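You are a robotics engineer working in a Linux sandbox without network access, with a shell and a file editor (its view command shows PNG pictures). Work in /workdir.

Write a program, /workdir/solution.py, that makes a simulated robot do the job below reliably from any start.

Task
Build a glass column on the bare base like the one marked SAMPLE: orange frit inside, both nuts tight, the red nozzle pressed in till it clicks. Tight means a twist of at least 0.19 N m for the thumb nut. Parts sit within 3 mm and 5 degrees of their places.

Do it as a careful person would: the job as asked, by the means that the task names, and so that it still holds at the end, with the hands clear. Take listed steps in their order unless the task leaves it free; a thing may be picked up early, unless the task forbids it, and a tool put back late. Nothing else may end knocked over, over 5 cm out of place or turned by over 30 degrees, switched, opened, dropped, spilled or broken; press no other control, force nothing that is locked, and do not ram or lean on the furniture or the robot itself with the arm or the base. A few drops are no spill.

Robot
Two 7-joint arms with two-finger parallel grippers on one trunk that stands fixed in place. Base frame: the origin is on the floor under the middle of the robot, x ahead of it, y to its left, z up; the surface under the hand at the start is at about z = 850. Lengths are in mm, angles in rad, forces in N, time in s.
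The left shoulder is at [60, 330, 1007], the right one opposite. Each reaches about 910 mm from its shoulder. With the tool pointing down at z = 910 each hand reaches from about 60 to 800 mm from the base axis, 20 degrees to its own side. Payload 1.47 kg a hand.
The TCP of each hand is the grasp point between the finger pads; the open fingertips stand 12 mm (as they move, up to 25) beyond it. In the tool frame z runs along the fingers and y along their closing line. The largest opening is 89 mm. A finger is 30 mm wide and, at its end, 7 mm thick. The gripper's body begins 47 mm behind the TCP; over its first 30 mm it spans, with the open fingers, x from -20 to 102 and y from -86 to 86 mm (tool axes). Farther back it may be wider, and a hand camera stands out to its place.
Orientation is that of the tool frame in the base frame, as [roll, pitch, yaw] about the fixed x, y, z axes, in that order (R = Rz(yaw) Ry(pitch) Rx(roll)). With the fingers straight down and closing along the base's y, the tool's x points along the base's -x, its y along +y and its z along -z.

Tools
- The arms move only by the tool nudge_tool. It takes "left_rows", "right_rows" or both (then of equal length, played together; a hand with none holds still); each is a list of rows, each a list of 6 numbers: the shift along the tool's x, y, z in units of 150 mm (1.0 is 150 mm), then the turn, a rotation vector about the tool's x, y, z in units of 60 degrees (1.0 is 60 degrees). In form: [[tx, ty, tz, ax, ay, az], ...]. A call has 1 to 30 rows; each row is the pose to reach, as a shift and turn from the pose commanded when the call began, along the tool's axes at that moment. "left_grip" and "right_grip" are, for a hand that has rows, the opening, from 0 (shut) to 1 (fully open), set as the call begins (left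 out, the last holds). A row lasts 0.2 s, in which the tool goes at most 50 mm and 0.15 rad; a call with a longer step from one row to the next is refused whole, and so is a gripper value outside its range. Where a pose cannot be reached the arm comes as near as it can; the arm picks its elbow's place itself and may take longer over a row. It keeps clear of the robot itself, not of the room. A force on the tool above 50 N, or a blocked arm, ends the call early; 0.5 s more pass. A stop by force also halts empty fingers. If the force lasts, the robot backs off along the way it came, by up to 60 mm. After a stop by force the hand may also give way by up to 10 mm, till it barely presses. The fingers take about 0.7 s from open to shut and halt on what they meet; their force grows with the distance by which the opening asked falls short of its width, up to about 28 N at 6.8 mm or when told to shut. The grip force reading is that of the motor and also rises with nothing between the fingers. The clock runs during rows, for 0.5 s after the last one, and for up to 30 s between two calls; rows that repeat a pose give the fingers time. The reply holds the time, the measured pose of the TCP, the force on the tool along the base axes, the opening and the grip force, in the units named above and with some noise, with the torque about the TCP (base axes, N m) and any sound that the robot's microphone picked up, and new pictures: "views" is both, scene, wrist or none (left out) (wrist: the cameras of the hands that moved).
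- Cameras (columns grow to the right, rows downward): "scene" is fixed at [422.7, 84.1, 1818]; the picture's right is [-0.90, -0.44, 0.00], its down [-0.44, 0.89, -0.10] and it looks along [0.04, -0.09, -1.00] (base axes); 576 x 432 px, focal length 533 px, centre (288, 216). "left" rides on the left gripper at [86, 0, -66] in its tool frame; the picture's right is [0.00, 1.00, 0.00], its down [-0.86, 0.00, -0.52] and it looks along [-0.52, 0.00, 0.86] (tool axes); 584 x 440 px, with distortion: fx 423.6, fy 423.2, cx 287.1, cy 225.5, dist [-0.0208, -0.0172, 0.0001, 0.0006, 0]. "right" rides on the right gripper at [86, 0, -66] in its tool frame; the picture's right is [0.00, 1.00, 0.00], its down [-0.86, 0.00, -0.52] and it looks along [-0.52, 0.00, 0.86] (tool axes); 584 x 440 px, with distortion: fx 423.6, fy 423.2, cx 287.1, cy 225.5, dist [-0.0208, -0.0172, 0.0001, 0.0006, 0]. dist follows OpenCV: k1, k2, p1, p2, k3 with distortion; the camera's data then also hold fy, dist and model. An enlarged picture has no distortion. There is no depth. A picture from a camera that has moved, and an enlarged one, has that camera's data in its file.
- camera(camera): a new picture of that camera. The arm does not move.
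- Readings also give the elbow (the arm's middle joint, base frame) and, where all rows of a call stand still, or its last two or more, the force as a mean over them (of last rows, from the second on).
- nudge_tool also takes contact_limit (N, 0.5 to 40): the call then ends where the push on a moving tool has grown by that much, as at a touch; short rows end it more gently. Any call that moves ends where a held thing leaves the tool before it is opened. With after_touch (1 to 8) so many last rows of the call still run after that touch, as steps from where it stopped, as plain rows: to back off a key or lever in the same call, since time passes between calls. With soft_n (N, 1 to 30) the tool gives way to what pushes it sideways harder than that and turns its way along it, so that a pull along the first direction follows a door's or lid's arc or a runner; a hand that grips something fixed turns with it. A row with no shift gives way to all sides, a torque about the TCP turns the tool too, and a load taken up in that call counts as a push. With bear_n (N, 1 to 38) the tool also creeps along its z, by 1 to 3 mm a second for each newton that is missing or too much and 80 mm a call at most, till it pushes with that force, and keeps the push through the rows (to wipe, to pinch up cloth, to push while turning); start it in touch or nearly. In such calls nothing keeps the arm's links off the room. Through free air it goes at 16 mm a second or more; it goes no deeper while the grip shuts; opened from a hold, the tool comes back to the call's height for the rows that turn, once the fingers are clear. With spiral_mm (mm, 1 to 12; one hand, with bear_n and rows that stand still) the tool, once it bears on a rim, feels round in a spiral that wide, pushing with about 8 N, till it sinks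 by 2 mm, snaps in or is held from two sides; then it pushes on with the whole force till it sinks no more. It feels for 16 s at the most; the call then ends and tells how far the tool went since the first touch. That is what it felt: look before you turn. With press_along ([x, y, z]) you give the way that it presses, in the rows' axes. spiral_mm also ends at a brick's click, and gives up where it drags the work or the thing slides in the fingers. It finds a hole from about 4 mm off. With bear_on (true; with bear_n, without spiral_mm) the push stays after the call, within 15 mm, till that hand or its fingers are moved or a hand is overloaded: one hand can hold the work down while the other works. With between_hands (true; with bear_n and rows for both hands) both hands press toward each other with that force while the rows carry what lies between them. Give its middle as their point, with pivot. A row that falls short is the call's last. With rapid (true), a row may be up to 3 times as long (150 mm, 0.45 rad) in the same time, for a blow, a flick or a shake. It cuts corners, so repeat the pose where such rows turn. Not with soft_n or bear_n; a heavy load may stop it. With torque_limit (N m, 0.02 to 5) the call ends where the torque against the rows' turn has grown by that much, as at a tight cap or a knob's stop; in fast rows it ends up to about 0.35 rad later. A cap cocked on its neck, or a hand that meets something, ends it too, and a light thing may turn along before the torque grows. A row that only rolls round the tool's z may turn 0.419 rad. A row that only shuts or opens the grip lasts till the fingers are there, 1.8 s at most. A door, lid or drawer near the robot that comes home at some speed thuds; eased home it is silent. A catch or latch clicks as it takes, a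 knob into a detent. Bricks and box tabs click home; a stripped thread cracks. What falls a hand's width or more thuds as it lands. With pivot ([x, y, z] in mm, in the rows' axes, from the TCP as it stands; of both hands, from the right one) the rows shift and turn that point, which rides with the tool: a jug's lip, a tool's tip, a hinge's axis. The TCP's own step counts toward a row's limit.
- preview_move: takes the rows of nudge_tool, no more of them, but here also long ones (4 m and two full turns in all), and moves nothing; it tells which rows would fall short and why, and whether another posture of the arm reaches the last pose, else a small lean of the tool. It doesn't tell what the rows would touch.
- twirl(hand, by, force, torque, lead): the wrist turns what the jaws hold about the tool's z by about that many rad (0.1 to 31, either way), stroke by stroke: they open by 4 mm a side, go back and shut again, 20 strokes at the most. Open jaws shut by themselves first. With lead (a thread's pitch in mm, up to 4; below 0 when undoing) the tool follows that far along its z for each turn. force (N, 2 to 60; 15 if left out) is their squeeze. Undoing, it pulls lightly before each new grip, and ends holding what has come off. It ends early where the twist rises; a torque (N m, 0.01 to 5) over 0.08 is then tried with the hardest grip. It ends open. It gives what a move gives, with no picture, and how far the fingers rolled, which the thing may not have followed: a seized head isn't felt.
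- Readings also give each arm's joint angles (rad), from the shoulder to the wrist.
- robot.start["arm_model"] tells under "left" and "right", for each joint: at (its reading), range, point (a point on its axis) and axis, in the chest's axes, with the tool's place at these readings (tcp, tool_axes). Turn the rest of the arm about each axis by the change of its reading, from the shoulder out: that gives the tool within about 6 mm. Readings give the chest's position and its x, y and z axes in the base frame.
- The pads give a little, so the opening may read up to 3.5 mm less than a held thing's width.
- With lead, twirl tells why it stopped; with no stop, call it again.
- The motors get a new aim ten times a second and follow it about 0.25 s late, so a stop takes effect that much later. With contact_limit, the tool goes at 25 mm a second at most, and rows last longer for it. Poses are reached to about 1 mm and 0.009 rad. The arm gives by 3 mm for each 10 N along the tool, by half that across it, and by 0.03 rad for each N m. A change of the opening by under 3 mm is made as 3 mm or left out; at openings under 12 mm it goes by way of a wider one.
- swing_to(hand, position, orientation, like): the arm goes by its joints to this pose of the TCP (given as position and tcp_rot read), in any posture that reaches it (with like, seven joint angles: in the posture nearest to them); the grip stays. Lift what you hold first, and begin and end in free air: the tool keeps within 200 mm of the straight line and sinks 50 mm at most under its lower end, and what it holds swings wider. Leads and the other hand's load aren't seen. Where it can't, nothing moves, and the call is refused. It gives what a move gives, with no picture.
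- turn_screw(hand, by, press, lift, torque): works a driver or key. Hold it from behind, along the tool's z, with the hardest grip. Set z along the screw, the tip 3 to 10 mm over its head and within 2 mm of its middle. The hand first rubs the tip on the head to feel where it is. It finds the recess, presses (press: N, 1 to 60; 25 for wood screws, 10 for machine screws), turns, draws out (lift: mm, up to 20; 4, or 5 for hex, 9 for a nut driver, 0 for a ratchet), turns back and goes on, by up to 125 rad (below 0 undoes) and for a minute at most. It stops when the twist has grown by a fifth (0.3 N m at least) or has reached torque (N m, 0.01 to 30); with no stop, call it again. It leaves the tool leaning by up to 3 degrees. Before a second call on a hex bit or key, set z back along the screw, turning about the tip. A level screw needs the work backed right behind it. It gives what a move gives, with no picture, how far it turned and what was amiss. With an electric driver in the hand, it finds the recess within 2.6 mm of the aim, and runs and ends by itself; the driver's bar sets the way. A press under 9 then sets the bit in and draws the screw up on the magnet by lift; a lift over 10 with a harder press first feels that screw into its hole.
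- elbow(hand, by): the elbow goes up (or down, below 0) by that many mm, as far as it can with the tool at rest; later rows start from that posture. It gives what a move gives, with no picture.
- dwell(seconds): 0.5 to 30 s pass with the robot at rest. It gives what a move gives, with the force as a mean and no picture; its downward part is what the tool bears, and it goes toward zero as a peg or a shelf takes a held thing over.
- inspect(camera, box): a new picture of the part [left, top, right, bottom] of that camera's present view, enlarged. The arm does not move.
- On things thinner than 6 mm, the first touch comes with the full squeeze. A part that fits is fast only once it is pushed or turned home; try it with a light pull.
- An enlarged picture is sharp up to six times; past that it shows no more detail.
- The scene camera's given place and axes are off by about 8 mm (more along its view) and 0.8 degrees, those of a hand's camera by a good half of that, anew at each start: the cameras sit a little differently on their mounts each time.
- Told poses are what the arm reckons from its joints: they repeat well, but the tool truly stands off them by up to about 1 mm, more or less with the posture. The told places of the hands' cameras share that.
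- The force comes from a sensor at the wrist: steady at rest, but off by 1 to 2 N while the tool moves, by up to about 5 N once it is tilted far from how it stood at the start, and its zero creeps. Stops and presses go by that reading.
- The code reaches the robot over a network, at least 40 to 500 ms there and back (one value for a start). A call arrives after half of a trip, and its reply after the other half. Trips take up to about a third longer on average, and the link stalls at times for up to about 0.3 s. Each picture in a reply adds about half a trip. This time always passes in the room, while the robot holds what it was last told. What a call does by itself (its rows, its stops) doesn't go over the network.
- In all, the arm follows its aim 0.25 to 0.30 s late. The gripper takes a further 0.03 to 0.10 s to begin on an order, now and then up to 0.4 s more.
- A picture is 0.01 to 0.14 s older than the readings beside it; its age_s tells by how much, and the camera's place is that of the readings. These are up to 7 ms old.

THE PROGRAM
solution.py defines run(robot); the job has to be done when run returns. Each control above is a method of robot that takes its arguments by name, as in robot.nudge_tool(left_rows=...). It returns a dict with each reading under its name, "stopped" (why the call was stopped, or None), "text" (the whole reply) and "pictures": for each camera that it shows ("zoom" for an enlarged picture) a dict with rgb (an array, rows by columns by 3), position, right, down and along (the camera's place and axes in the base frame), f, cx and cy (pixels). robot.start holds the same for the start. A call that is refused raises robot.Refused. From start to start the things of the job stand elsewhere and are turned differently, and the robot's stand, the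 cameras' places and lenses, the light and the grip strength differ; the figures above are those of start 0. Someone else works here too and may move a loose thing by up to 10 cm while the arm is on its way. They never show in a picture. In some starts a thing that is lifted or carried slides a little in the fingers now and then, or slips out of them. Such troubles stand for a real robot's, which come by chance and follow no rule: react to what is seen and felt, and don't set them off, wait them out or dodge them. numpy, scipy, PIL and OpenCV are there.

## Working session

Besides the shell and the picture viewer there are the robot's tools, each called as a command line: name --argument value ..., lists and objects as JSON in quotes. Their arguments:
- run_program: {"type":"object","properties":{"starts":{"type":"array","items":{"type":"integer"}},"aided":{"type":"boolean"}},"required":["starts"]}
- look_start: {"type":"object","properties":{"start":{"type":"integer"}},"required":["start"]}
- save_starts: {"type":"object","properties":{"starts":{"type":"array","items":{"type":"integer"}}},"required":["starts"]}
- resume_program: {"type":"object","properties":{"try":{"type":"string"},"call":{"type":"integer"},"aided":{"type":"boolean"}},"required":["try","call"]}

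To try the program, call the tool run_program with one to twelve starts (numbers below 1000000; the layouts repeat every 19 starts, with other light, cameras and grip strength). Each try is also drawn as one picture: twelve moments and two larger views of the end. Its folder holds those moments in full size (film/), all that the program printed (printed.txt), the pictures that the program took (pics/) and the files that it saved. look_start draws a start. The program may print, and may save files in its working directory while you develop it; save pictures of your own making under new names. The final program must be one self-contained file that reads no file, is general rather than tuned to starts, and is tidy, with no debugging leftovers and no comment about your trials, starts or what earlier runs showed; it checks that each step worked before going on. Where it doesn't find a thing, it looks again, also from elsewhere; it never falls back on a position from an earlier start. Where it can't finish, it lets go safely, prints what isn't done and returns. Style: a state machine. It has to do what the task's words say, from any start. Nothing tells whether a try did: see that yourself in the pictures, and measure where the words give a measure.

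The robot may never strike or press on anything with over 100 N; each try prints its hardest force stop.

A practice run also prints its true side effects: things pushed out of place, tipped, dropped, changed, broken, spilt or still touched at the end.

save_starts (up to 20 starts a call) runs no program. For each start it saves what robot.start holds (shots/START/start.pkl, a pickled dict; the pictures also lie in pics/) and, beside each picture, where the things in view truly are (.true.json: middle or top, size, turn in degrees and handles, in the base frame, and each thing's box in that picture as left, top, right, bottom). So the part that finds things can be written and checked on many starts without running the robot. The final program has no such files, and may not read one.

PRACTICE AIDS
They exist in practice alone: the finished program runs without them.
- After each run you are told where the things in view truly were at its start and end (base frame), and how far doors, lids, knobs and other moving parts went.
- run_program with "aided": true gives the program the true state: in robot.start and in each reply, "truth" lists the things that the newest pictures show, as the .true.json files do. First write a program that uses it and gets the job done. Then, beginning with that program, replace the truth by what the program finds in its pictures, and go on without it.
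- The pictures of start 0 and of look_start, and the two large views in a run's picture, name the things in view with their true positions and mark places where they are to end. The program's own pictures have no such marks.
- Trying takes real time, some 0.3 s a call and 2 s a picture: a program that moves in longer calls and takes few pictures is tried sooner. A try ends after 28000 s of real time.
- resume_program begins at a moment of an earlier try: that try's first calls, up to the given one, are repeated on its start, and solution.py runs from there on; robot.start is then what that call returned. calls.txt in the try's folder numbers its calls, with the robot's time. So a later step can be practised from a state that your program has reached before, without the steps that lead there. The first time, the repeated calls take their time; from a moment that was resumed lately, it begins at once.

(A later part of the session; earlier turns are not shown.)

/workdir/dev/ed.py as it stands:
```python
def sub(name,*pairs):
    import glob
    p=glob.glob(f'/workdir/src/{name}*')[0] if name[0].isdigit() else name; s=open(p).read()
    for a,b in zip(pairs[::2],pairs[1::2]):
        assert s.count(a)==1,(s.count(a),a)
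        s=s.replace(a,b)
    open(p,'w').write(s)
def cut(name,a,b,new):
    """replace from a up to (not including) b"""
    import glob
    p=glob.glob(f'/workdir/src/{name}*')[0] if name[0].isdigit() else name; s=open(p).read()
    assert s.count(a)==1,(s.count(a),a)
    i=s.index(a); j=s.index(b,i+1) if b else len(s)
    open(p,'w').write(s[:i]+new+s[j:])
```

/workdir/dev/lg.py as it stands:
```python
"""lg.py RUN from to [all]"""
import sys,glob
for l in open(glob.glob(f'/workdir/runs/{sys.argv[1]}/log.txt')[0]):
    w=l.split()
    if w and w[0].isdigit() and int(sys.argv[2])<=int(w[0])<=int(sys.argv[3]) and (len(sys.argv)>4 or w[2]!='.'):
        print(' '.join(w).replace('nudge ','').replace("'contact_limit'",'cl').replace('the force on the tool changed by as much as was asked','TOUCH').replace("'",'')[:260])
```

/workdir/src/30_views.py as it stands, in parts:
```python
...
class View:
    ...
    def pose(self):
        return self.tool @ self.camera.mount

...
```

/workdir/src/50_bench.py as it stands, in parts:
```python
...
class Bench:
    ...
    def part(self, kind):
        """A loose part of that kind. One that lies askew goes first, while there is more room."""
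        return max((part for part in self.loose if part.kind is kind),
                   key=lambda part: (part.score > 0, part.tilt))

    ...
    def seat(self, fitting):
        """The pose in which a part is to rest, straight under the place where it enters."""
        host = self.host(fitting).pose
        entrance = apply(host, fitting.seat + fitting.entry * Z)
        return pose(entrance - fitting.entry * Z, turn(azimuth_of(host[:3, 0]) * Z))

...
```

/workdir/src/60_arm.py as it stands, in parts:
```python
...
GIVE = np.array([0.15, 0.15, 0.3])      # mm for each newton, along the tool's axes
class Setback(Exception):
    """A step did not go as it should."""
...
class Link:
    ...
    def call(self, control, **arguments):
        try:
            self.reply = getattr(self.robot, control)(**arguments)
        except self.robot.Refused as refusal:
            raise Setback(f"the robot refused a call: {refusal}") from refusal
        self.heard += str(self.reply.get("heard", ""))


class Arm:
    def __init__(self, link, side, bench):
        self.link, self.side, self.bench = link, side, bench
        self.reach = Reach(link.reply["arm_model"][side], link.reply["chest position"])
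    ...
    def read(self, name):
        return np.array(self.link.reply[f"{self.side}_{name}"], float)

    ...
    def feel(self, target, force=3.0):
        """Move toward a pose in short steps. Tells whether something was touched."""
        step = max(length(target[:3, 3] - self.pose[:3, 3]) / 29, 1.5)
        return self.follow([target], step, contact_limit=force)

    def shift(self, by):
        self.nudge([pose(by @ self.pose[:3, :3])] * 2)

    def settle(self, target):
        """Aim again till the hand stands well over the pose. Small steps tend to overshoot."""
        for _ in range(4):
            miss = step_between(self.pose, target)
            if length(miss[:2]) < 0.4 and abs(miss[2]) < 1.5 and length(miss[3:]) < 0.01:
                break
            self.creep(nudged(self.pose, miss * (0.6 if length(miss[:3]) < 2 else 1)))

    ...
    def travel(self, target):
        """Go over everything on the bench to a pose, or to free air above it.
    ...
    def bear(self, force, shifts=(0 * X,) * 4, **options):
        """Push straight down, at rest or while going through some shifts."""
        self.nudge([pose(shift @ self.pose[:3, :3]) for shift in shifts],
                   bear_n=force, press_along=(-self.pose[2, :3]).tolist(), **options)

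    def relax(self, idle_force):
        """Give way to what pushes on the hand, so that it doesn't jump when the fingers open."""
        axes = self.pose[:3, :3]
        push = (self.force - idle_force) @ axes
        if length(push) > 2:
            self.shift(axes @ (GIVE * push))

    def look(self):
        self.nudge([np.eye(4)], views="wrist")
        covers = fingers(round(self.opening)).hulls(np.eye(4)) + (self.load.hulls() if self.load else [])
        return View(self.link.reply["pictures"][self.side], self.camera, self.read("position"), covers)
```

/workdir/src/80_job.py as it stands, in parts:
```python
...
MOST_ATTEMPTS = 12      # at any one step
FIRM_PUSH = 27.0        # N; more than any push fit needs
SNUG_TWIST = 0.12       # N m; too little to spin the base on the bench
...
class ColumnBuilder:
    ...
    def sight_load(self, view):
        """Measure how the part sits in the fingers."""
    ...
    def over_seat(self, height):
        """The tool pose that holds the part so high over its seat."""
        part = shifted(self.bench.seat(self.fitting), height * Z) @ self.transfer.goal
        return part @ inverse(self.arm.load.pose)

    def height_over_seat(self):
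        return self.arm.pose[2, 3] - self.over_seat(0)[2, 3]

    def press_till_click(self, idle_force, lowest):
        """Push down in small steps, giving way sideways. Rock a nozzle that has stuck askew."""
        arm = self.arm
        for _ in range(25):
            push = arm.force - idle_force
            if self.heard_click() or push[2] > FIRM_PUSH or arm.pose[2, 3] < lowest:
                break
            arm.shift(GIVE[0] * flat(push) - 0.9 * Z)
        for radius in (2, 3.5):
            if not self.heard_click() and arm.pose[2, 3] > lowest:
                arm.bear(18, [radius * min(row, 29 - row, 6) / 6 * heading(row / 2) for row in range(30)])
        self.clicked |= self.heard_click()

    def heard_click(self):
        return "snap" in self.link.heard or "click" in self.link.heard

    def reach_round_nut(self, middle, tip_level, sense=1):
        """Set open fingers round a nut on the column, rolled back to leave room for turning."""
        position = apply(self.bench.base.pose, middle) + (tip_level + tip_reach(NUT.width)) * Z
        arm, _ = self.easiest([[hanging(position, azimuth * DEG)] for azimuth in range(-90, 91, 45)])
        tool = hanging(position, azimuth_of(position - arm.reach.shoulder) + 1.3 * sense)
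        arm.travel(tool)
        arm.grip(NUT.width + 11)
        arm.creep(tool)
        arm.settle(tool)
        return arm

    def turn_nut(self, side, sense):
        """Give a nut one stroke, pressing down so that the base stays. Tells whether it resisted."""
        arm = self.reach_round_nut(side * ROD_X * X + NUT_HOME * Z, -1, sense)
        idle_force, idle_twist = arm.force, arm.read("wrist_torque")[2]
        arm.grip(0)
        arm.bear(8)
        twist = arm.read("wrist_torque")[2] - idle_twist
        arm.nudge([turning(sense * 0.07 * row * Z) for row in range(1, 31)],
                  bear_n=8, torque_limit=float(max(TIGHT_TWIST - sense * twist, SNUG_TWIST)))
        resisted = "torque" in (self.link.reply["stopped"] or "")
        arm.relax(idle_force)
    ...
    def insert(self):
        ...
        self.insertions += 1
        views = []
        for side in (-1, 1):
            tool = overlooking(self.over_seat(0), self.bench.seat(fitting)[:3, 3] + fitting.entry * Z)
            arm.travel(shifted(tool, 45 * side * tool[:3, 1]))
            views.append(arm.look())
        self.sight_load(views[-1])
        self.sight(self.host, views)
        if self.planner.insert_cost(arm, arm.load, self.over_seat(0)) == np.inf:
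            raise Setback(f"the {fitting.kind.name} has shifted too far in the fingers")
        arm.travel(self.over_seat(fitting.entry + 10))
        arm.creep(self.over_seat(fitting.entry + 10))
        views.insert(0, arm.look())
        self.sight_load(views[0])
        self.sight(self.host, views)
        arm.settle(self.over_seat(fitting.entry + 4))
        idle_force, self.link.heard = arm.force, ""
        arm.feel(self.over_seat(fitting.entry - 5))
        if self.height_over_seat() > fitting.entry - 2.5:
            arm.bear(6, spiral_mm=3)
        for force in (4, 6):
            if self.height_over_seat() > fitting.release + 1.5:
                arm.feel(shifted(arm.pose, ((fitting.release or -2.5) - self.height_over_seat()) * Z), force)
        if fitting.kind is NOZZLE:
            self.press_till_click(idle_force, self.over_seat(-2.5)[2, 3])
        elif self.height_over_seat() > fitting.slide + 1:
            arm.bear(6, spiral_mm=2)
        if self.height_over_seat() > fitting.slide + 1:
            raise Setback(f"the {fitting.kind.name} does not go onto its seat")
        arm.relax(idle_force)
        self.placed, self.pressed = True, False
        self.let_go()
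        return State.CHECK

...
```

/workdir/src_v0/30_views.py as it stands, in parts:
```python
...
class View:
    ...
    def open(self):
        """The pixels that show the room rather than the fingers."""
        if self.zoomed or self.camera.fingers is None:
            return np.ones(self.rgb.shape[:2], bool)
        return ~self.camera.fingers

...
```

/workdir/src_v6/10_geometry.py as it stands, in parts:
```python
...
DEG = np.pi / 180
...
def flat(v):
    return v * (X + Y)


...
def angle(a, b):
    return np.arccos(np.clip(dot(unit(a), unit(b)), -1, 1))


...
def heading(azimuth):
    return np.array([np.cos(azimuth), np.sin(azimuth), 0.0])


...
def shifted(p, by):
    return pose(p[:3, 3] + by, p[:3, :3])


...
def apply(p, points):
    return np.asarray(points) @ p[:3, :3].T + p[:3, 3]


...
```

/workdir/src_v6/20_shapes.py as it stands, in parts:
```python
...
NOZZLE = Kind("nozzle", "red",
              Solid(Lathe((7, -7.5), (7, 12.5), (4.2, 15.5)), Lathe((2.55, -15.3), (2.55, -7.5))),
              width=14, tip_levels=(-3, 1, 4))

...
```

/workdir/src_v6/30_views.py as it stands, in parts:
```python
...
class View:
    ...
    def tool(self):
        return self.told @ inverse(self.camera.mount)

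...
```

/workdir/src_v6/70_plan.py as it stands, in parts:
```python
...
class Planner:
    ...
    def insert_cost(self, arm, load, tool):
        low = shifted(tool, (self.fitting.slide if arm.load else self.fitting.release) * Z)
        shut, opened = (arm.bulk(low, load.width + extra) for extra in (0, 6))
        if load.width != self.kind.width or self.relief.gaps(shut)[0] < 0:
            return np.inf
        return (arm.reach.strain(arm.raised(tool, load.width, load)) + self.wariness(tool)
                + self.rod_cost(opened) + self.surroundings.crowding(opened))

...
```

```bash
cd /workdir && python3 dev/lg.py 038_start88 823 887 a | grep -v swing | cut -c1-170 | sed 's/Mz [-0-9.]* //'
```

```text
823 1953 . l 1 {views: wrist} p [420.3, -177.4, 1033.0] F [-0.8, -0.3, -1.3] w 13.6 16.7
823 1953 hand nozzle [-19.7 0. 20. ] moved [-0.2 -0.1 -0. ] pitch 0.0 s 0.58 err [-0.4 -0.2 -0.2] ttilt 1
823 1953 base 3 base [ 439.2 -182.4 856.1] tilt 0.0 s 0.45 yaw 106.8 err [-1.8 0.6 -0.9] ttilt 0
824 1955 . l 1 {cl: 5} p [420.5, -177.7, 1025.7] F [-0.4, -0.5, -1.2] w 13.6 16.5
825 1957 . l 6 {cl: 3.0} p [421.2, -177.8, 1023.2] F [-0.8, -0.2, -0.6] w 13.6 16.0 row 5 (left hand): TOUCH
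826 1974 . l 4 {bear_n: 6, spiral_mm: 3} p [421.1, -177.5, 1016.0] F [-0.6, -1.5, 3.0] w 13.6 16.2 { since the first touch: [0.0, 0.1, -5.4]}
827 1976 . l 2 p [421.1, -177.4, 1015.9] F [-0.9, -0.9, 4.4] w 13.6 16.2
828 1977 . l 2 p [421.0, -177.4, 1015.8] F [-1.3, -0.5, 5.8] w 13.6 16.1
829 1978 . l 2 p [421.2, -177.3, 1015.5] F [-1.3, -0.3, 6.9] w 13.6 16.5
830 1980 . l 2 p [421.4, -177.5, 1015.3] F [-1.6, -0.2, 7.2] w 13.6 16.8
831 1981 . l 2 p [421.5, -177.5, 1014.9] F [-1.8, -0.2, 8.1] w 13.6 17.0
832 1982 . l 2 p [420.8, -177.6, 1014.5] F [-1.5, 0.3, 9.7] w 13.6 16.2
833 1984 . l 2 p [421.1, -177.6, 1014.4] F [-1.7, 0.2, 10.0] w 13.6 16.9
834 1985 . l 2 p [420.9, -177.6, 1014.4] F [-0.5, -1.2, 11.0] w 13.6 16.4
835 1986 . l 2 p [420.9, -177.9, 1014.1] F [-1.5, 0.5, 12.1] w 13.6 16.3
836 1988 . l 2 p [420.9, -177.8, 1014.0] F [-0.7, -0.7, 13.9] w 13.6 16.6
837 1989 . l 2 p [420.9, -177.9, 1014.0] F [-0.9, -0.7, 13.7] w 13.6 15.8
838 1990 . l 2 p [420.9, -177.9, 1014.0] F [-1.1, -0.1, 15.1] w 13.6 16.7
839 1992 . l 2 p [420.9, -177.9, 1014.0] F [-1.7, 0.1, 16.6] w 13.6 16.3
840 1993 . l 2 p [420.9, -178.1, 1013.9] F [-1.8, 0.4, 17.7] w 13.6 15.8
841 1994 . l 2 p [420.9, -178.1, 1013.8] F [-0.9, -1.3, 18.9] w 13.6 16.3
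842 1996 . l 2 p [420.9, -178.1, 1013.8] F [-1.2, -1.0, 20.4] w 13.6 16.0
843 1997 . l 2 p [420.9, -178.4, 1013.6] F [-2.7, 1.2, 22.1] w 13.6 16.2
844 1998 . l 2 p [420.9, -178.3, 1013.5] F [-1.7, -0.5, 21.8] w 13.6 16.5
845 2000 . l 2 p [420.9, -178.4, 1013.5] F [-2.0, -0.1, 23.2] w 13.6 16.8
846 2001 . l 2 p [420.8, -178.4, 1013.5] F [-0.9, 0.1, 24.4] w 13.6 16.4
847 2002 . l 2 p [420.8, -178.4, 1013.4] F [-1.4, 0.6, 26.0] w 13.6 16.5
848 2009 . l 30 {bear_n: 18} p [420.7, -178.6, 1013.1] F [-0.7, -1.2, 19.2] w 13.6 16.8
849 2016 . l 30 {bear_n: 18} p [420.5, -178.9, 1012.6] F [1.2, -4.8, 16.7] w 13.6 16.2
850 2018 . l 2 p [420.5, -178.9, 1012.6] F [0.6, -3.5, 14.3] w 13.6 16.4
851 2020 . l 1 {left_grip: 0.2} p [419.6, -180.3, 1013.8] F [-0.6, -3.1, -0.4] w 17.2 0.1
852 2021 . l 4 {cl: 5} p [419.4, -180.2, 1014.0] F [0.0, -2.0, -0.5] w 17.6 0.0 row 2 (left hand): TOUCH
852 2021 !! INSERT: the left hand was stopped in row 2 (left hand): TOUCH; the commanded pose now lies on the rows line, as far along as the tool got
852 2021 RECOVER 7
853 2023 . l 6 p [419.7, -179.6, 1081.0] F [-0.7, -0.2, -1.8] w 17.6 0.2
853 2023 PLAN 7
853 2023 CHECK 7
854 2025 . l 1 p [420.6, -179.9, 1102.0] F [-0.9, -0.3, -1.6] w 17.6 0.0
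857 2032 . l 1 {left_grip: 1.0} p [392.2, -140.4, 1076.4] F [-0.7, -0.1, -1.7] w 88.8 0.1
858 2033 . l 1 {views: wrist} p [392.2, -140.4, 1076.4] F [-0.7, -0.2, -1.5] w 88.8 0.1
859 2034 . l 1 p [392.3, -139.6, 1090.0] F [-1.0, 0.0, -1.4] w 88.8 0.1
861 2038 . l 1 {views: wrist} p [376.1, -180.5, 1090.6] F [-0.9, -0.1, -1.6] w 88.8 0.1
861 2038 base 2 base [ 440.4 -182.6 856. ] tilt 0.0 s 0.39 yaw 105.8 err [-0.6 -0.6 -1. ] ttilt 0
861 2038 check nozzle [ 439.3 -183. 998.1] tilt 0.0 s 0.47 off [-0.1 1.2 2.6] err [-0.7 -0. -0.9] ttilt 5
861 2038 PRESS 7
862 2041 . l 4 {left_grip: 0.0} p [376.1, -180.5, 1090.6] F [-1.0, -0.3, -1.5] w 0.0 20.9
864 2045 . l 2 {cl: 5} p [441.0, -182.4, 1042.7] F [-1.0, -0.5, -1.1] w 0.0 21.4
865 2046 . l 1 {cl: 5} p [441.9, -183.1, 1043.0] F [-0.9, -0.4, -1.1] w 0.0 21.6
866 2047 . l 1 {cl: 5} p [441.6, -182.6, 1042.7] F [-0.9, -0.3, -1.0] w 0.0 21.4
867 2049 . l 7 {cl: 6} p [442.0, -182.5, 1037.9] F [-0.6, -0.4, 0.2] w 0.0 20.8 row 7 (left hand): TOUCH
868 2051 . l 2 p [441.5, -182.3, 1037.7] F [-0.5, 0.0, 0.9] w 0.0 21.1
869 2052 . l 2 p [441.7, -182.2, 1037.5] F [-0.6, 0.1, 3.1] w 0.0 21.9
870 2053 . l 2 p [441.9, -182.3, 1037.3] F [-0.4, -0.3, 4.1] w 0.0 21.9
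871 2055 . l 2 p [441.9, -182.3, 1037.3] F [-0.4, -0.3, 4.0] w 0.0 22.1
872 2056 . l 2 p [441.8, -183.1, 1037.3] F [-0.4, -0.4, 5.2] w 0.0 22.3
873 2057 . l 2 p [442.0, -183.3, 1037.2] F [-0.4, -0.3, 6.4] w 0.0 22.0
874 2059 . l 2 p [442.0, -182.8, 1036.8] F [-0.3, -0.6, 6.9] w 0.0 22.0
875 2060 . l 2 p [442.3, -182.6, 1036.4] F [-0.6, -0.1, 6.9] w 0.0 21.7 {heard: snap}
876 2061 . l 2 p [442.5, -182.8, 1036.4] F [-0.8, 0.0, 5.6] w 0.0 22.1
877 2063 . l 2 p [442.1, -182.4, 1053.0] F [-1.1, -0.2, -0.9] w 0.0 21.0
877 2063 PLAN 7
877 2063 CHECK 7
878 2064 . l 1 p [443.1, -182.2, 1059.9] F [-1.0, 0.0, -1.4] w 0.0 21.3
880 2068 . l 1 {left_grip: 1.0} p [472.6, -128.0, 1068.8] F [-0.5, 0.0, -1.2] w 88.8 0.0
881 2069 . l 1 {views: wrist} p [472.6, -128.0, 1068.9] F [-0.5, 0.1, -1.2] w 88.8 0.0
882 2070 . l 1 p [474.3, -127.7, 1075.8] F [-0.8, 0.1, -1.2] w 88.8 0.1
884 2074 . l 1 {views: wrist} p [429.9, -120.0, 1076.6] F [-0.4, 0.0, -1.2] w 88.8 0.0
884 2074 base 2 base [ 439.4 -183. 856.5] tilt 0.0 s 0.38 yaw 105.8 err [-1.6 -1. -0.5] ttilt 0
884 2074 check nozzle [ 439. -182.8 997.6] tilt 0.0 s 0.62 off [0.3 0.3 1.6] err [-1. -0.8 0.6] ttilt 3
884 2074 PLAN 8
884 2074 FINISH 8
887 2080 !! The column is built.
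```

```bash
cd /workdir && python3 - <<'E'
exec(open('/workdir/dev/ed.py').read())
sub('20','width=14, tip_levels=(-3, 1, 4))','width=14, squeeze=14, tip_levels=(-4, 1, 4))')
cut('80','    def height_over_seat','    def reach_round_nut','''    def height_over_seat(self):
        return apply(self.arm.pose, self.arm.load.middle)[2] - self.bench.seat(self.fitting)[2, 3]

    def ensure_insertable(self):
        if self.planner.insert_cost(self.arm, self.arm.load, self.over_seat(0)) == np.inf:
            raise Setback(f"the {self.part.kind.name} has shifted too far in the fingers")

    def slide_on(self):
        """Lower the part along what guides it, feeling round where it sticks. Tells whether it is on."""
        arm, fitting = self.arm, self.fitting
        arm.settle(self.over_seat(fitting.entry + 4))
        idle_force = arm.force
        arm.feel(self.over_seat(fitting.entry - 5))
        if self.height_over_seat() > fitting.entry - 2.5:
            arm.bear(6, spiral_mm=3)
        for force in (4, 6):
            if self.height_over_seat() > fitting.release + 1.5:
                arm.feel(shifted(arm.pose, ((fitting.release or -2.5) - self.height_over_seat()) * Z), force)
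        if self.height_over_seat() > fitting.slide + 1:
            arm.bear(6, spiral_mm=2)
        on = self.height_over_seat() <= fitting.slide + 1
        arm.relax(idle_force)
        return on

    def plug_in(self):
        """Push the nozzle into its port. Tells whether it is in.

        Feeling round would tip it in the fingers, so it is lifted and set down a little aside instead.
        """
        arm, above = self.arm, self.fitting.entry + 4
        for miss in range(10):
            self.ensure_insertable()
            arm.settle(shifted(self.over_seat(above), 0.9 * np.sqrt(miss) * heading(2.4 * miss)))
            idle_force = arm.force
            arm.feel(shifted(arm.pose, -9 * Z))
            self.press_till_click(idle_force, HELD_PUSH, self.over_seat(-2.5)[2, 3])
            arm.relax(idle_force)
            if self.clicked:
                return True
            self.sight_load(arm.look())
            if self.height_over_seat() < 4.5 and angle((arm.pose @ arm.load.pose)[:3, 2], Z) < 7 * DEG:
                return True
            arm.shift((above + 2 - self.height_over_seat()) * Z)
            self.sight_load(arm.look())
        return False

    def press_till_click(self, idle_force, hardest, lowest):
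        """Push down in small steps, giving way sideways."""
        self.link.heard = ""
        for _ in range(25):
            push = self.arm.force - idle_force
            if self.link.heard_click or push[2] > hardest or self.arm.pose[2, 3] < lowest:
                break
            self.arm.shift(GIVE[0] * flat(push) - 1.2 * Z)
        self.clicked |= self.link.heard_click

''')
cut('80','''        if self.planner.insert_cost(arm, arm.load, self.over_seat(0)) == np.inf:
            raise Setback(f"the {fitting.kind.name} has''','        arm.travel(self.over_seat(fitting.entry + 10))','        self.ensure_insertable()\n')
cut('80','''        arm.settle(self.over_seat(fitting.entry + 4))
        idle_force, self.link.heard''','        self.placed, self.pressed = True, False','''        if not (self.plug_in() if fitting.kind is NOZZLE else self.slide_on()):
            raise Setback(f"the {fitting.kind.name} does not go onto its seat")
''')
sub('80','''        idle_force, self.link.heard = arm.force, ""
        arm.feel(shifted(tool, -2 * Z), 6)
        if kind is NOZZLE:
            self.press_till_click(idle_force, tool[2, 3] - 5)
            self.clicked |= (arm.force - idle_force)[2] > FIRM_PUSH
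''','''        idle_force = arm.force
        arm.feel(shifted(tool, -2 * Z), 6)
        if kind is NOZZLE:
            self.press_till_click(idle_force, FIRM_PUSH, tool[2, 3] - 5)
            for radius in (2, 3.5):     # rocking frees one that has stuck askew
                if not self.link.heard_click and arm.pose[2, 3] > tool[2, 3] - 5:
                    arm.bear(18, [radius * min(row, 29 - row, 6) / 6 * heading(row / 2) for row in range(30)])
            self.clicked |= self.link.heard_click
''','''FIRM_PUSH = 27.0 ''','''HELD_PUSH = 19.0        # N; a harder push makes the nozzle slide in the fingers
FIRM_PUSH = 27.0 ''')
sub('60','''        self.heard += str(self.reply.get("heard", ""))
''','''        self.heard += str(self.reply.get("heard", ""))

    @property
    def heard_click(self):
        return "snap" in self.heard or "click" in self.heard
''')
E
cat /tmp/bash_jobs.1000/9d332140e47f/stdout | tail -40
```

```text
src/30_views.py:63:        if tcp is not None:         # the arm's own reading is truer than the camera's told place
src/35_find.py:185:    """Plates of that kind lying on the bench, told by their rims: the rest may be covered."""
```

```bash
cd /workdir; ls -la /tmp/cal_src*.pkl; ps aux | grep "c.py" | head -3 | cut -c1-100; cat /tmp/bash_jobs.1000/9d332140e47f/stdout | tail -40; grep -n "def plug_in\|def slide_on" src/80_job.py
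```

```text
-rw-r--r-- 1 agent agent 9211 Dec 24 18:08 /tmp/cal_src.pkl
-rw-r--r-- 1 agent agent 9211 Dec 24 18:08 /tmp/cal_src_v6.pkl
agent    15693  0.0  0.0   4320  2644 ?        S    18:12   0:00 grep c.py
src/30_views.py:63:        if tcp is not None:         # the arm's own reading is truer than the camera's told place
src/35_find.py:185:    """Plates of that kind lying on the bench, told by their rims: the rest may be covered."""
38 850.0 [ 0.8 -0.5 -0.4] 9 0.64 > 849.4 [ 0.4 0.4 -1.3] 9 0.63 dm 0.1
40 850.0 [ 1. -0.7 -0.3] 9 0.60 > 849.5 [ 0.2 -0.2 -1.1] 9 0.63 dm 0.2
43 850.0 [ 1.3 0.9 -0.1] 9 0.65 > 849.8 [ 0.3 0.8 -0.9] 9 0.68 dm 0.2
46 850.0 [ 1.5 -1.3 -0. ] 9 0.62 > 849.9 [ 0.3 -0.9 -0.8] 9 0.66 dm 0.2
48 850.0 [-0.7 -0.7 -0.2] 9 0.64 > 849.9 [-1.1 0.2 -0.6] 9 0.65 dm 0.3
49 849.9 [ 0.1 0.4 -0.7] 9 0.58 > 849.9 [ 0.7 -0.3 -1.1] 9 0.65 dm 0.3
50 850.0 [ 0.9 -0.9 -0.1] 9 0.62 > 849.4 [ 0. -0.3 -1.3] 9 0.63 dm 0.3
51 850.0 [ 0.3 -1.3 -0.4] 9 0.52 > 849.9 [ 0.5 -0.3 -0.4] 9 0.56 dm 0.4
52 849.6 [ 0.2 -1.9 -0.9] 9 0.62 > 849.8 [ 0.2 -0.8 -0.7] 9 0.67 dm 0.2
53 849.8 [-0.4 -0.7 -0.4] 9 0.64 > 849.9 [ 0.3 -0.3 -0.3] 9 0.67 dm 0.2
54 850.0 [ 0.3 -1.3 0.6] 9 0.62 > 849.4 [-0.1 -0.4 -0.9] 9 0.66 dm 0.3
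56 850.0 [ 0.9 -1.4 -0.2] 9 0.62 > 849.9 [ 0.2 -0.6 -0.5] 9 0.62 dm 0.3
58 850.0 [ 0.4 -0.2 0.2] 9 0.64 > 849.9 [ 0. -0.7 -0.5] 9 0.69 dm 0.4
59 850.0 [ 0.9 -0.3 0.3] 9 0.61 > 849.8 [ 0.1 -0.1 -0.4] 9 0.63 dm 0.2
60 849.9 [-0.8 0.2 -0.5] 9 0.67 > 850.0 [-0.1 -0. -0.5] 9 0.69 dm 0.2
61 849.8 [-0.9 -1. -0.7] 9 0.59 > 849.3 [-0.2 -0.3 -1.3] 9 0.65 dm 0.3
63 849.1 [-1.4 -0.7 -1.8] 9 0.60 > 849.7 [-0.4 -0.2 -1.2] 9 0.66 dm 0.3
64 850.0 [-0.8 0.6 -0.4] 9 0.60 > 849.9 [-0.2 1.3 -0.2] 9 0.59 dm 0.2
65 850.0 [ 0.8 -0.8 0.2] 9 0.64 > 850.0 [ 0. -0.6 0.1] 9 0.69 dm 0.1
66 850.0 [ 0.7 -0.7 -0.1] 9 0.62 > 849.8 [ 0.5 0.1 -0.9] 9 0.66 dm 0.4
67 849.9 [ 1.4 0.5 -0.2] 9 0.61 > 849.9 [ 0.4 0.1 -0.4] 9 0.65 dm 0.1
74 850.0 [ 0. -0.5 -0. ] 9 0.61 > 850.0 [ 0.2 -1.3 0.2] 9 0.66 dm 0.4
75 850.0 [ 0.1 1. -0.2] 9 0.62 > 849.9 [-0.2 0. -0.7] 9 0.64 dm 0.1
74 850.0 [ 0.1 -0.6 -0.5] 9 0.61 > 850.0 [ 0.2 -1.3 0.3] 9 0.67 dm 0.3
76 850.0 [-0.3 -0.8 -0.5] 9 0.61 > 849.8 [ 0.2 0. -1. ] 9 0.63 dm 0.2
78 849.5 [-1.2 -0.5 -1. ] 9 0.62 > 850.0 [-0.3 -0.1 0.1] 9 0.62 dm 0.2
81 850.0 [ 1.3 -0.4 0.3] 9 0.63 > 850.0 [ 0.5 -0.3 -0.2] 9 0.67 dm 0.1
84 850.0 [ 0. 0.2 -0.2] 9 0.67 > 849.6 [-0.4 -0.5 -1. ] 9 0.65 dm 0.3
86 849.6 [-0.5 -0.1 -0.9] 9 0.65 > 849.7 [ 0. 0.5 -0.8] 9 0.69 dm 0.2
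88 849.7 [-0.5 -0.8 -1.1] 9 0.60 > 849.8 [-0.1 -0.1 -0.8] 9 0.63 dm 0.2
89 850.0 [0.6 0.8 0.2] 7 0.63 > 849.8 [ 0.1 0.3 -0.9] 7 0.65 dm 0.3
91 849.9 [-0.5 -0.4 -0.7] 9 0.59 > 849.9 [ 0.6 -0.5 -0.6] 9 0.64 dm 0.3
92 848.8 [-0.9 -0.1 -1.5] 9 0.58 > 849.5 [-0.3 0.3 -0.9] 9 0.67 dm 0.5
94 850.0 [-0.3 1.4 -0.3] 9 0.68 > 849.9 [-0.4 0.3 -0.7] 9 0.69 dm 0.1
[0.79, 0.83, 0.62] [0.65, 0.56, 0.61] 0.6187617788397007
[0.36, 0.55, 0.77] [0.39, 0.37, 0.53] 0.6507670436164947
171:    def slide_on(self):
188:    def plug_in(self):
```

```bash
cd /workdir; ls; wc -l src/*.py; cat dev/hooks.py; cat dev/build.py
```

```text
dev
mont.py
pics
runs
shots
solution.py
src
src_v0
src_v1
src_v2
src_v3
src_v4
src_v5
src_v6
start0
tab.py
v
   116 src/10_geometry.py
   265 src/20_shapes.py
   239 src/30_views.py
   201 src/35_find.py
    98 src/40_calib.py
    77 src/45_near.py
   214 src/50_bench.py
   295 src/60_arm.py
   160 src/70_plan.py
   496 src/80_job.py
  2161 total


# ===== DEV HOOKS =====
import pickle as _pk, time as _time, traceback as _tb
np.set_printoptions(precision=1, suppress=True, linewidth=200)
_NAMES={'column base':BASE,'outlet block':OUTLET,'seal ring':RING,'column tube':TUBE,'frit':FRIT,'inlet block':INLET,'thumb nut':NUT,'inlet nozzle':NOZZLE,'column parts board':BOARD}
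_CAP=1700
class _Dev:
    n=0; replies=[]; truth=None; clock=0; snaps={}; lines=[]; job=None; echo=False
def _log(*a):
    s=f'{_Dev.n:3d} {_Dev.clock:5.0f} '+' '.join(map(str,a)); _Dev.lines.append(s)
    if _Dev.echo: _print(s)
_print=print
def print(*a):
    _log('!!',*a)
    if not _Dev.echo and not str(a[0]).split(':')[0].isupper(): _print(f'[{_Dev.n}]',str(a[0])[-200:] if 'CAP' not in str(a[0]) else 'CAP')
class _Rec:
    def __init__(s,r): s.r=r; s.start=r.start; s.Refused=r.Refused; s.keep(r.start,'start',{})
    def keep(s,rep,name,kw):
        d={k:v for k,v in rep.items() if k!='pictures'}; d['pictures']={c:{k:v for k,v in p.items() if k!='rgb'} for c,p in (rep.get('pictures') or {}).items()}
        _Dev.replies.append((_Dev.n,name,kw,d)); _Dev.clock=rep.get('clock',_Dev.clock)
        if rep.get('pictures'): _Dev.truth=rep.get('truth')
    def __getattr__(s,name):
        def f(**kw):
            _Dev.n+=1
            if _Dev.clock>_CAP: raise RuntimeError('CAP')
            rep=getattr(s.r,name)(**kw); s.keep(rep,name,kw)
            h=kw.get('hand') or ('left' if 'left_rows' in kw else 'right')
            o={k:(round(v,2) if isinstance(v,float) else v) for k,v in kw.items() if not k.endswith('_rows') and k not in('press_along','hand','position','orientation','like')}
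            ex={a[-22:]:b for a,b in rep.items() if not a.startswith(('left_','right_','chest','clock','text','pictures','truth','stopped','right joints','left joints','taken','hardest','stops','force stops'))}
            if h+'_position' in rep: _log('   .',name[:5],h[0],len(kw.get(h+'_rows',[])),o or '','p',rep[h+'_position'],'F',rep[h+'_ft_force'],'Mz',rep[h+'_wrist_torque'][2],'w',rep[h+'_grip_width'],rep[h+'_grasp_force'],(rep['stopped'] or '').split(';')[0][10:],ex or '')
            return rep
        return f
def _err(kind,mid):
    c=[np.array(t['centre'],float)-(70*Z if kind is BASE else 0) for t in _Dev.truth or [] if _NAMES.get(t['name']) is kind]
    if not c: return ''
    i=int(np.argmin([length(x-mid) for x in c])); t=[t for t in _Dev.truth if _NAMES.get(t['name']) is kind][i]
    return f"err {mid-c[i]} ttilt {t.get('tilt')}"
def _wrap(cls,name,after):
    f=getattr(cls,name)
    def g(self,*a,**k):
        r=f(self,*a,**k); after(self,r,*a); return r
    setattr(cls,name,g)
def _th(t): return f'{t.kind.name} {t.middle} tilt {t.tilt/DEG:.1f} s {t.score:.2f}'
_wrap(Bench,'sight_base',lambda b,r,v:_log(' base',len(v),_th(b.base),f'yaw {azimuth_of(b.base.pose[:3,0])/DEG:.1f}',_err(BASE,b.base.middle)))
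_wrap(Bench,'map_clutter',lambda b,r,v:_log(' stock level',round(b.level,1),'edge',b.near_edge,'|',' | '.join(_th(t) for t in [b.base,b.sample,b.board]+b.loose)))
_wrap(Bench,'sight_part',lambda b,r,t,v:_log(' part',_th(t),f'raw {edge_support(t.kind.solid,t.pose,v[-1:]):.2f}',_err(t.kind,t.middle)))
_fih=fit_in_hand
def fit_in_hand(load,view,*a):
    r=_fih(load,view,*a); d=step_between(load.pose,r.pose); _log(' hand',r.kind.name,r.middle,'moved',d[:3],f'pitch {d[4]/DEG:.1f} s {r.score:.2f}',_err(r.kind,apply(view.tool,r.middle))); return r
_foc=fit_on_host
def fit_on_host(f,base,views):
    r=_foc(f,base,views); _log(' check',_th(r),'off',apply(inverse(base),r.middle)-f.seat,_err(r.kind,r.middle)); return r
class _P(_pk.Pickler):
    def persistent_id(s,o):
        if isinstance(o,Kind): return 'K'+o.name
        if isinstance(o,Fitting): return 'F%d'%(*FITTINGS,RING_ON_OUTLET).index(o)
        if isinstance(o,Link): return 'L'
        if isinstance(o,(Relief,Planner,View)): return 'N'
        if isinstance(o,type) and globals().get(o.__name__) is o: return 'C'+o.__name__
class _U(_pk.Unpickler):
    def persistent_load(s,i): return {'K':lambda:[k for k in _NAMES.values() if k.name==i[1:]][0],'F':lambda:(*FITTINGS,RING_ON_OUTLET)[int(i[1:])],'L':lambda:s.link,'N':lambda:None,'C':lambda:globals()[i[1:]]}[i[0]]()
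def _snap(j,state):
    import io,zlib; b=io.BytesIO(); _P(b).dump((state.name,j.__dict__)); _Dev.snaps.setdefault(_Dev.n,zlib.compress(b.getvalue(),1))
def _restore(robot,blob):
    import io,zlib; j=ColumnBuilder.__new__(ColumnBuilder); u=_U(io.BytesIO(zlib.decompress(blob))); u.link=Link(robot); name,d=u.load(); j.placed=False; j.fitting=FITTINGS[0]; j.insertions=0; j.__dict__.update(d)
    j.bench.skyline=j.bench.relief(); j.bench.__dict__.setdefault('mishaps',[]); j.bench.__dict__.setdefault('ring_on_outlet',False)
    for a in j.arms:
        if not hasattr(a.camera,'mount'): a.camera.mount=shifted(MOUNT,(-.4,0,.2)); a.camera.offset=a.offset
        if not hasattr(a.reach,'senses'): a.reach=Reach(_S0['arm_model'][a.side],_S0['chest position'])
    if j.part and len(j.bench.fitted)<8: j.planner=Planner(j.bench,j.arms,j.part,j.fitting)
    return j,State[name]
_step=ColumnBuilder.step
def _stepper(j,state):
    _snap(j,state); _log(state.name,len(j.bench.fitted)); r=_step(j,state)
    if state is State.PLAN and r in(State.PICK,State.INSERT,State.SET_DOWN):
        t=j.transfer; u=t.load.pose[:3,2]; _log(' plan',t.arm.side,t.load.kind.name,'direct' if t.direct else f'relay {t.goal[:3,3]} {t.goal[2,2]:.0f}',f'pitch {np.arctan2(u[0],-u[2])/DEG:.0f}',t.load.middle)
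    return r
ColumnBuilder.step=_stepper
_RESUME=None
_MODES={}
def _scatter(j):
    rng=np.random.default_rng(int(j.bench.base.middle[0]))
    for part in list(j.bench.loose):
        try:
            j.part=part; P=j.planner=Planner(j.bench,j.arms,part,j.fitting); S=variants(part.kind,part.pose); j.transfer=P.best(S,S,False)
            if not j.transfer: continue
            j.pick(); a=j.arm; spot=P.free_spots[0]+rng.uniform(-25,25,3)*(X+Y)
            T=pose(spot+a.pose[:3,3]-apply(a.pose,a.load.middle),a.pose[:3,:3])
            for _ in range(99):
                G=nudged(T,np.r_[0,0,150,rng.uniform(20,60)*DEG*heading(rng.uniform(0,7))])
                if a.reach.strain(shifted(G,60*Z))<9: break
            a.travel(G); way=heading(rng.uniform(0,7))@a.pose[:3,:3]; part.pose=a.pose@a.load.pose; a.load=None
            a.nudge([pose(k*20*way) for k in (1,2,3)],**{a.side+'_grip':1.0}); _log(' dropped',part.kind.name,part.middle); part.pose=pose(flat(part.middle)+860*Z); part.score=1
        except Setback as e: print('scatter',e); j.arm.load=None; j.arm.rise()
def _ringtest(j,state):
    rng=np.random.default_rng(int(j.link.reply['left_position'][0]*10)); os_=ColumnBuilder.over_seat; D=np.zeros(2)
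    def over(self,h):
        T=os_(self,h); return shifted(T,D[0]*unit(np.cross(T[:3,1],Z))+D[1]*T[:3,1])
    ColumnBuilder.over_seat=over
    state=j.step(state)
    for k in range(99):
        sq=(3.4,4.3,5.5)[k%3]; object.__setattr__(RING,'squeeze',sq)
        if k%3==0: D0=rng.choice([-1.5,1.5])*(k>0),rng.choice([-.5,0,.5])*(k>0)
        j.attempts=0; j.bench.mishaps=[]; D[:]=D0; out=[]
        while not j.bench.ring_on_outlet:
            if state is State.DONE: return
            was=state; state=j.step(state)
            if was is State.PICK: out.append(f'w{j.arm.opening}')
            if was is State.CHECK:
                D[:]=0; t={x['name']:x for x in _Dev.truth}.get('seal ring',{}); out.append(f"z{t.get('centre',[0]*3)[2]:.0f}/{t.get('tilt')}")
            if was in (State.PRESS,State.SEARCH,State.SET_DOWN): out.append(was.name)
        _print(_Dev.n,sq,np.array(D0),*out)
        j.bench.ring_on_outlet=False; j.part.score=1; j.part.pose=j.bench.seat(j.fitting)
        while True:
            if state is State.DONE: return
            j.insertions=2; was=state; state=j.step(state)
            if was is State.SET_DOWN and state is State.PLAN: break
def _quick(j,state,wob):
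    rng=np.random.default_rng(int(j.link.reply['left_position'][0]*10)); b=j.bench; ptc=ColumnBuilder.press_till_click; bear=Arm.bear; n=[0]
    def p(self,*a):
        if not n[0]:
            d=3*heading(rng.uniform(0,7)); _print('spiral end',self.arm.pose[:3,3]-self.over_seat(0)[:3,3],'to',d@self.arm.pose[:3,:3]); self.arm.bear(6); self.arm.shift(flat(self.over_seat(0)[:3,3]+d-self.arm.pose[:3,3]))
            if not wob: Arm.bear=lambda *a,**k:None
        n[0]+=1; c=_Dev.n; ptc(self,*a); Arm.bear=bear; _print('press',c,_Dev.n,'held' if self.holding else 'tips',self.clicked)
    ColumnBuilder.press_till_click=p
    while len(b.fitted)<8 and state is not State.DONE:
        if len(b.fitted)==3: b.fitted.append(FITTINGS[3])
        if len(b.fitted)==5: b.fitted+=FITTINGS[5:7]; j.nuts_tight=True
        state=j.step(state)
    b.fitted=b.fitted[:5]; return state
def _drops(j,order):
    rng=np.random.default_rng(int(j.link.reply['left_position'][0]*10)); b=j.bench
    for f in order:
        Bench.next_fitting=lambda s:FITTINGS[f]
        for k in range(4):
            state=State.SEARCH if k else State.PLAN; j.attempts=4 if k else 0; b.mishaps=[]; out=[]; c=_Dev.n
            while state not in (State.INSERT,State.FINISH):
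                was=state; state=j.step(state)
                if was is not State.PLAN: out.append(was.name[:3]+('!' if state is State.RECOVER else ''))
            if k: _print(c,FITTINGS[f].kind.name,*out,'FAIL' if state is State.FINISH else f'{Thing(j.part.kind,j.arm.pose@j.arm.load.pose).tilt/DEG:.0f}',_err(j.part.kind,apply(j.arm.pose,j.arm.load.middle)) if j.arm.load else '')
            if state is State.FINISH: j.arm.load=None; break
            a=j.arm; P=j.planner
            if k==3:
                j.transfer=P.to_bench([])
                if j.transfer: j.step(State.SET_DOWN)
                if not a.load: break
            spot=P.free_spots[0]; T=pose(spot+a.pose[:3,3]-apply(a.pose,a.load.middle),a.pose[:3,:3])
            try:
                for _ in range(999):
                    G=nudged(T,np.r_[0,0,rng.uniform(90,140),rng.uniform(40,90)*DEG*heading(rng.uniform(0,7))])
                    if a.reach.strain(shifted(G,90*Z))<9 and b.skyline.gaps(a.free_way(G,89))[-1]>8: break
                a.travel(G); a.move(G,step=12); a.load=None; a.grip(80); _log(' dropped',j.part.kind.name)
            except Setback as e: print('drop',e); a.load=None; a.grip(80)
            a.rise()
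def run(robot):
    t0=_time.time(); _Dev.n=_RESUME[0] if _RESUME else 0; _Dev.replies=[]; _Dev.snaps={}; _Dev.lines=[]
    robot=_Rec(robot)
    try:
        j,state=_restore(robot,_RESUME[1]) if _RESUME else (ColumnBuilder(robot),State.SURVEY); _Dev.job=j
        if _MODES.get(tuple(robot.start['left_position']))=='scatter': j.step(state); _scatter(j); state=State.SEARCH
        if _MODES.get(tuple(robot.start['left_position']))=='ring': _ringtest(j,state); state=State.DONE
        m=_MODES.get(tuple(robot.start['left_position']),'')
        if m[:5]=='quick':
            state=_quick(j,state,m=='quick')
            if state is not State.DONE: _drops(j,[5,3,5]); state=State.DONE
        if m[:4]=='drop': j.step(state); _drops(j,[int(c) for c in m[4:]]); state=State.DONE
        while state is not State.DONE: state=j.step(state)
    except Exception: print(_tb.format_exc()[-900:])
    finally:
        if not _Dev.echo:
            _pk.dump((_Dev.replies,_Dev.snaps),open('rec.pkl','wb')); open('log.txt','w').write('\n'.join(_Dev.lines)+'\n')
            _print('real',round(_time.time()-t0),'cpu',round(_time.process_time()))
"""build.py [final | RUN CALL | mode=n,n ... cap=N]"""
import glob,sys,pickle
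s=''.join(open(f).read() for f in sorted(glob.glob('/workdir/src/*.py')))
A=[a for a in sys.argv[1:] if '=' not in a]
if A!=['final']:
    s+=open('/workdir/dev/hooks.py').read()
    if A:
        sn=pickle.load(open(f'/workdir/runs/{A[0]}/rec.pkl','rb'))[1]; s+=f'_RESUME=({A[1]},{sn[int(A[1])]!r})\n'
    for k,v in (a.split('=') for a in sys.argv[1:] if '=' in a):
        if k=='cap': s+=f'_CAP={v}\n'
        else:
            for n in v.split(','): s+=f"_MODES[{tuple(pickle.load(open(f'/workdir/shots/{n}/start.pkl','rb'))['left_position'])}]={k!r}\n"
open('/workdir/solution.py','w').write(s); compile(s,'s','exec')
```

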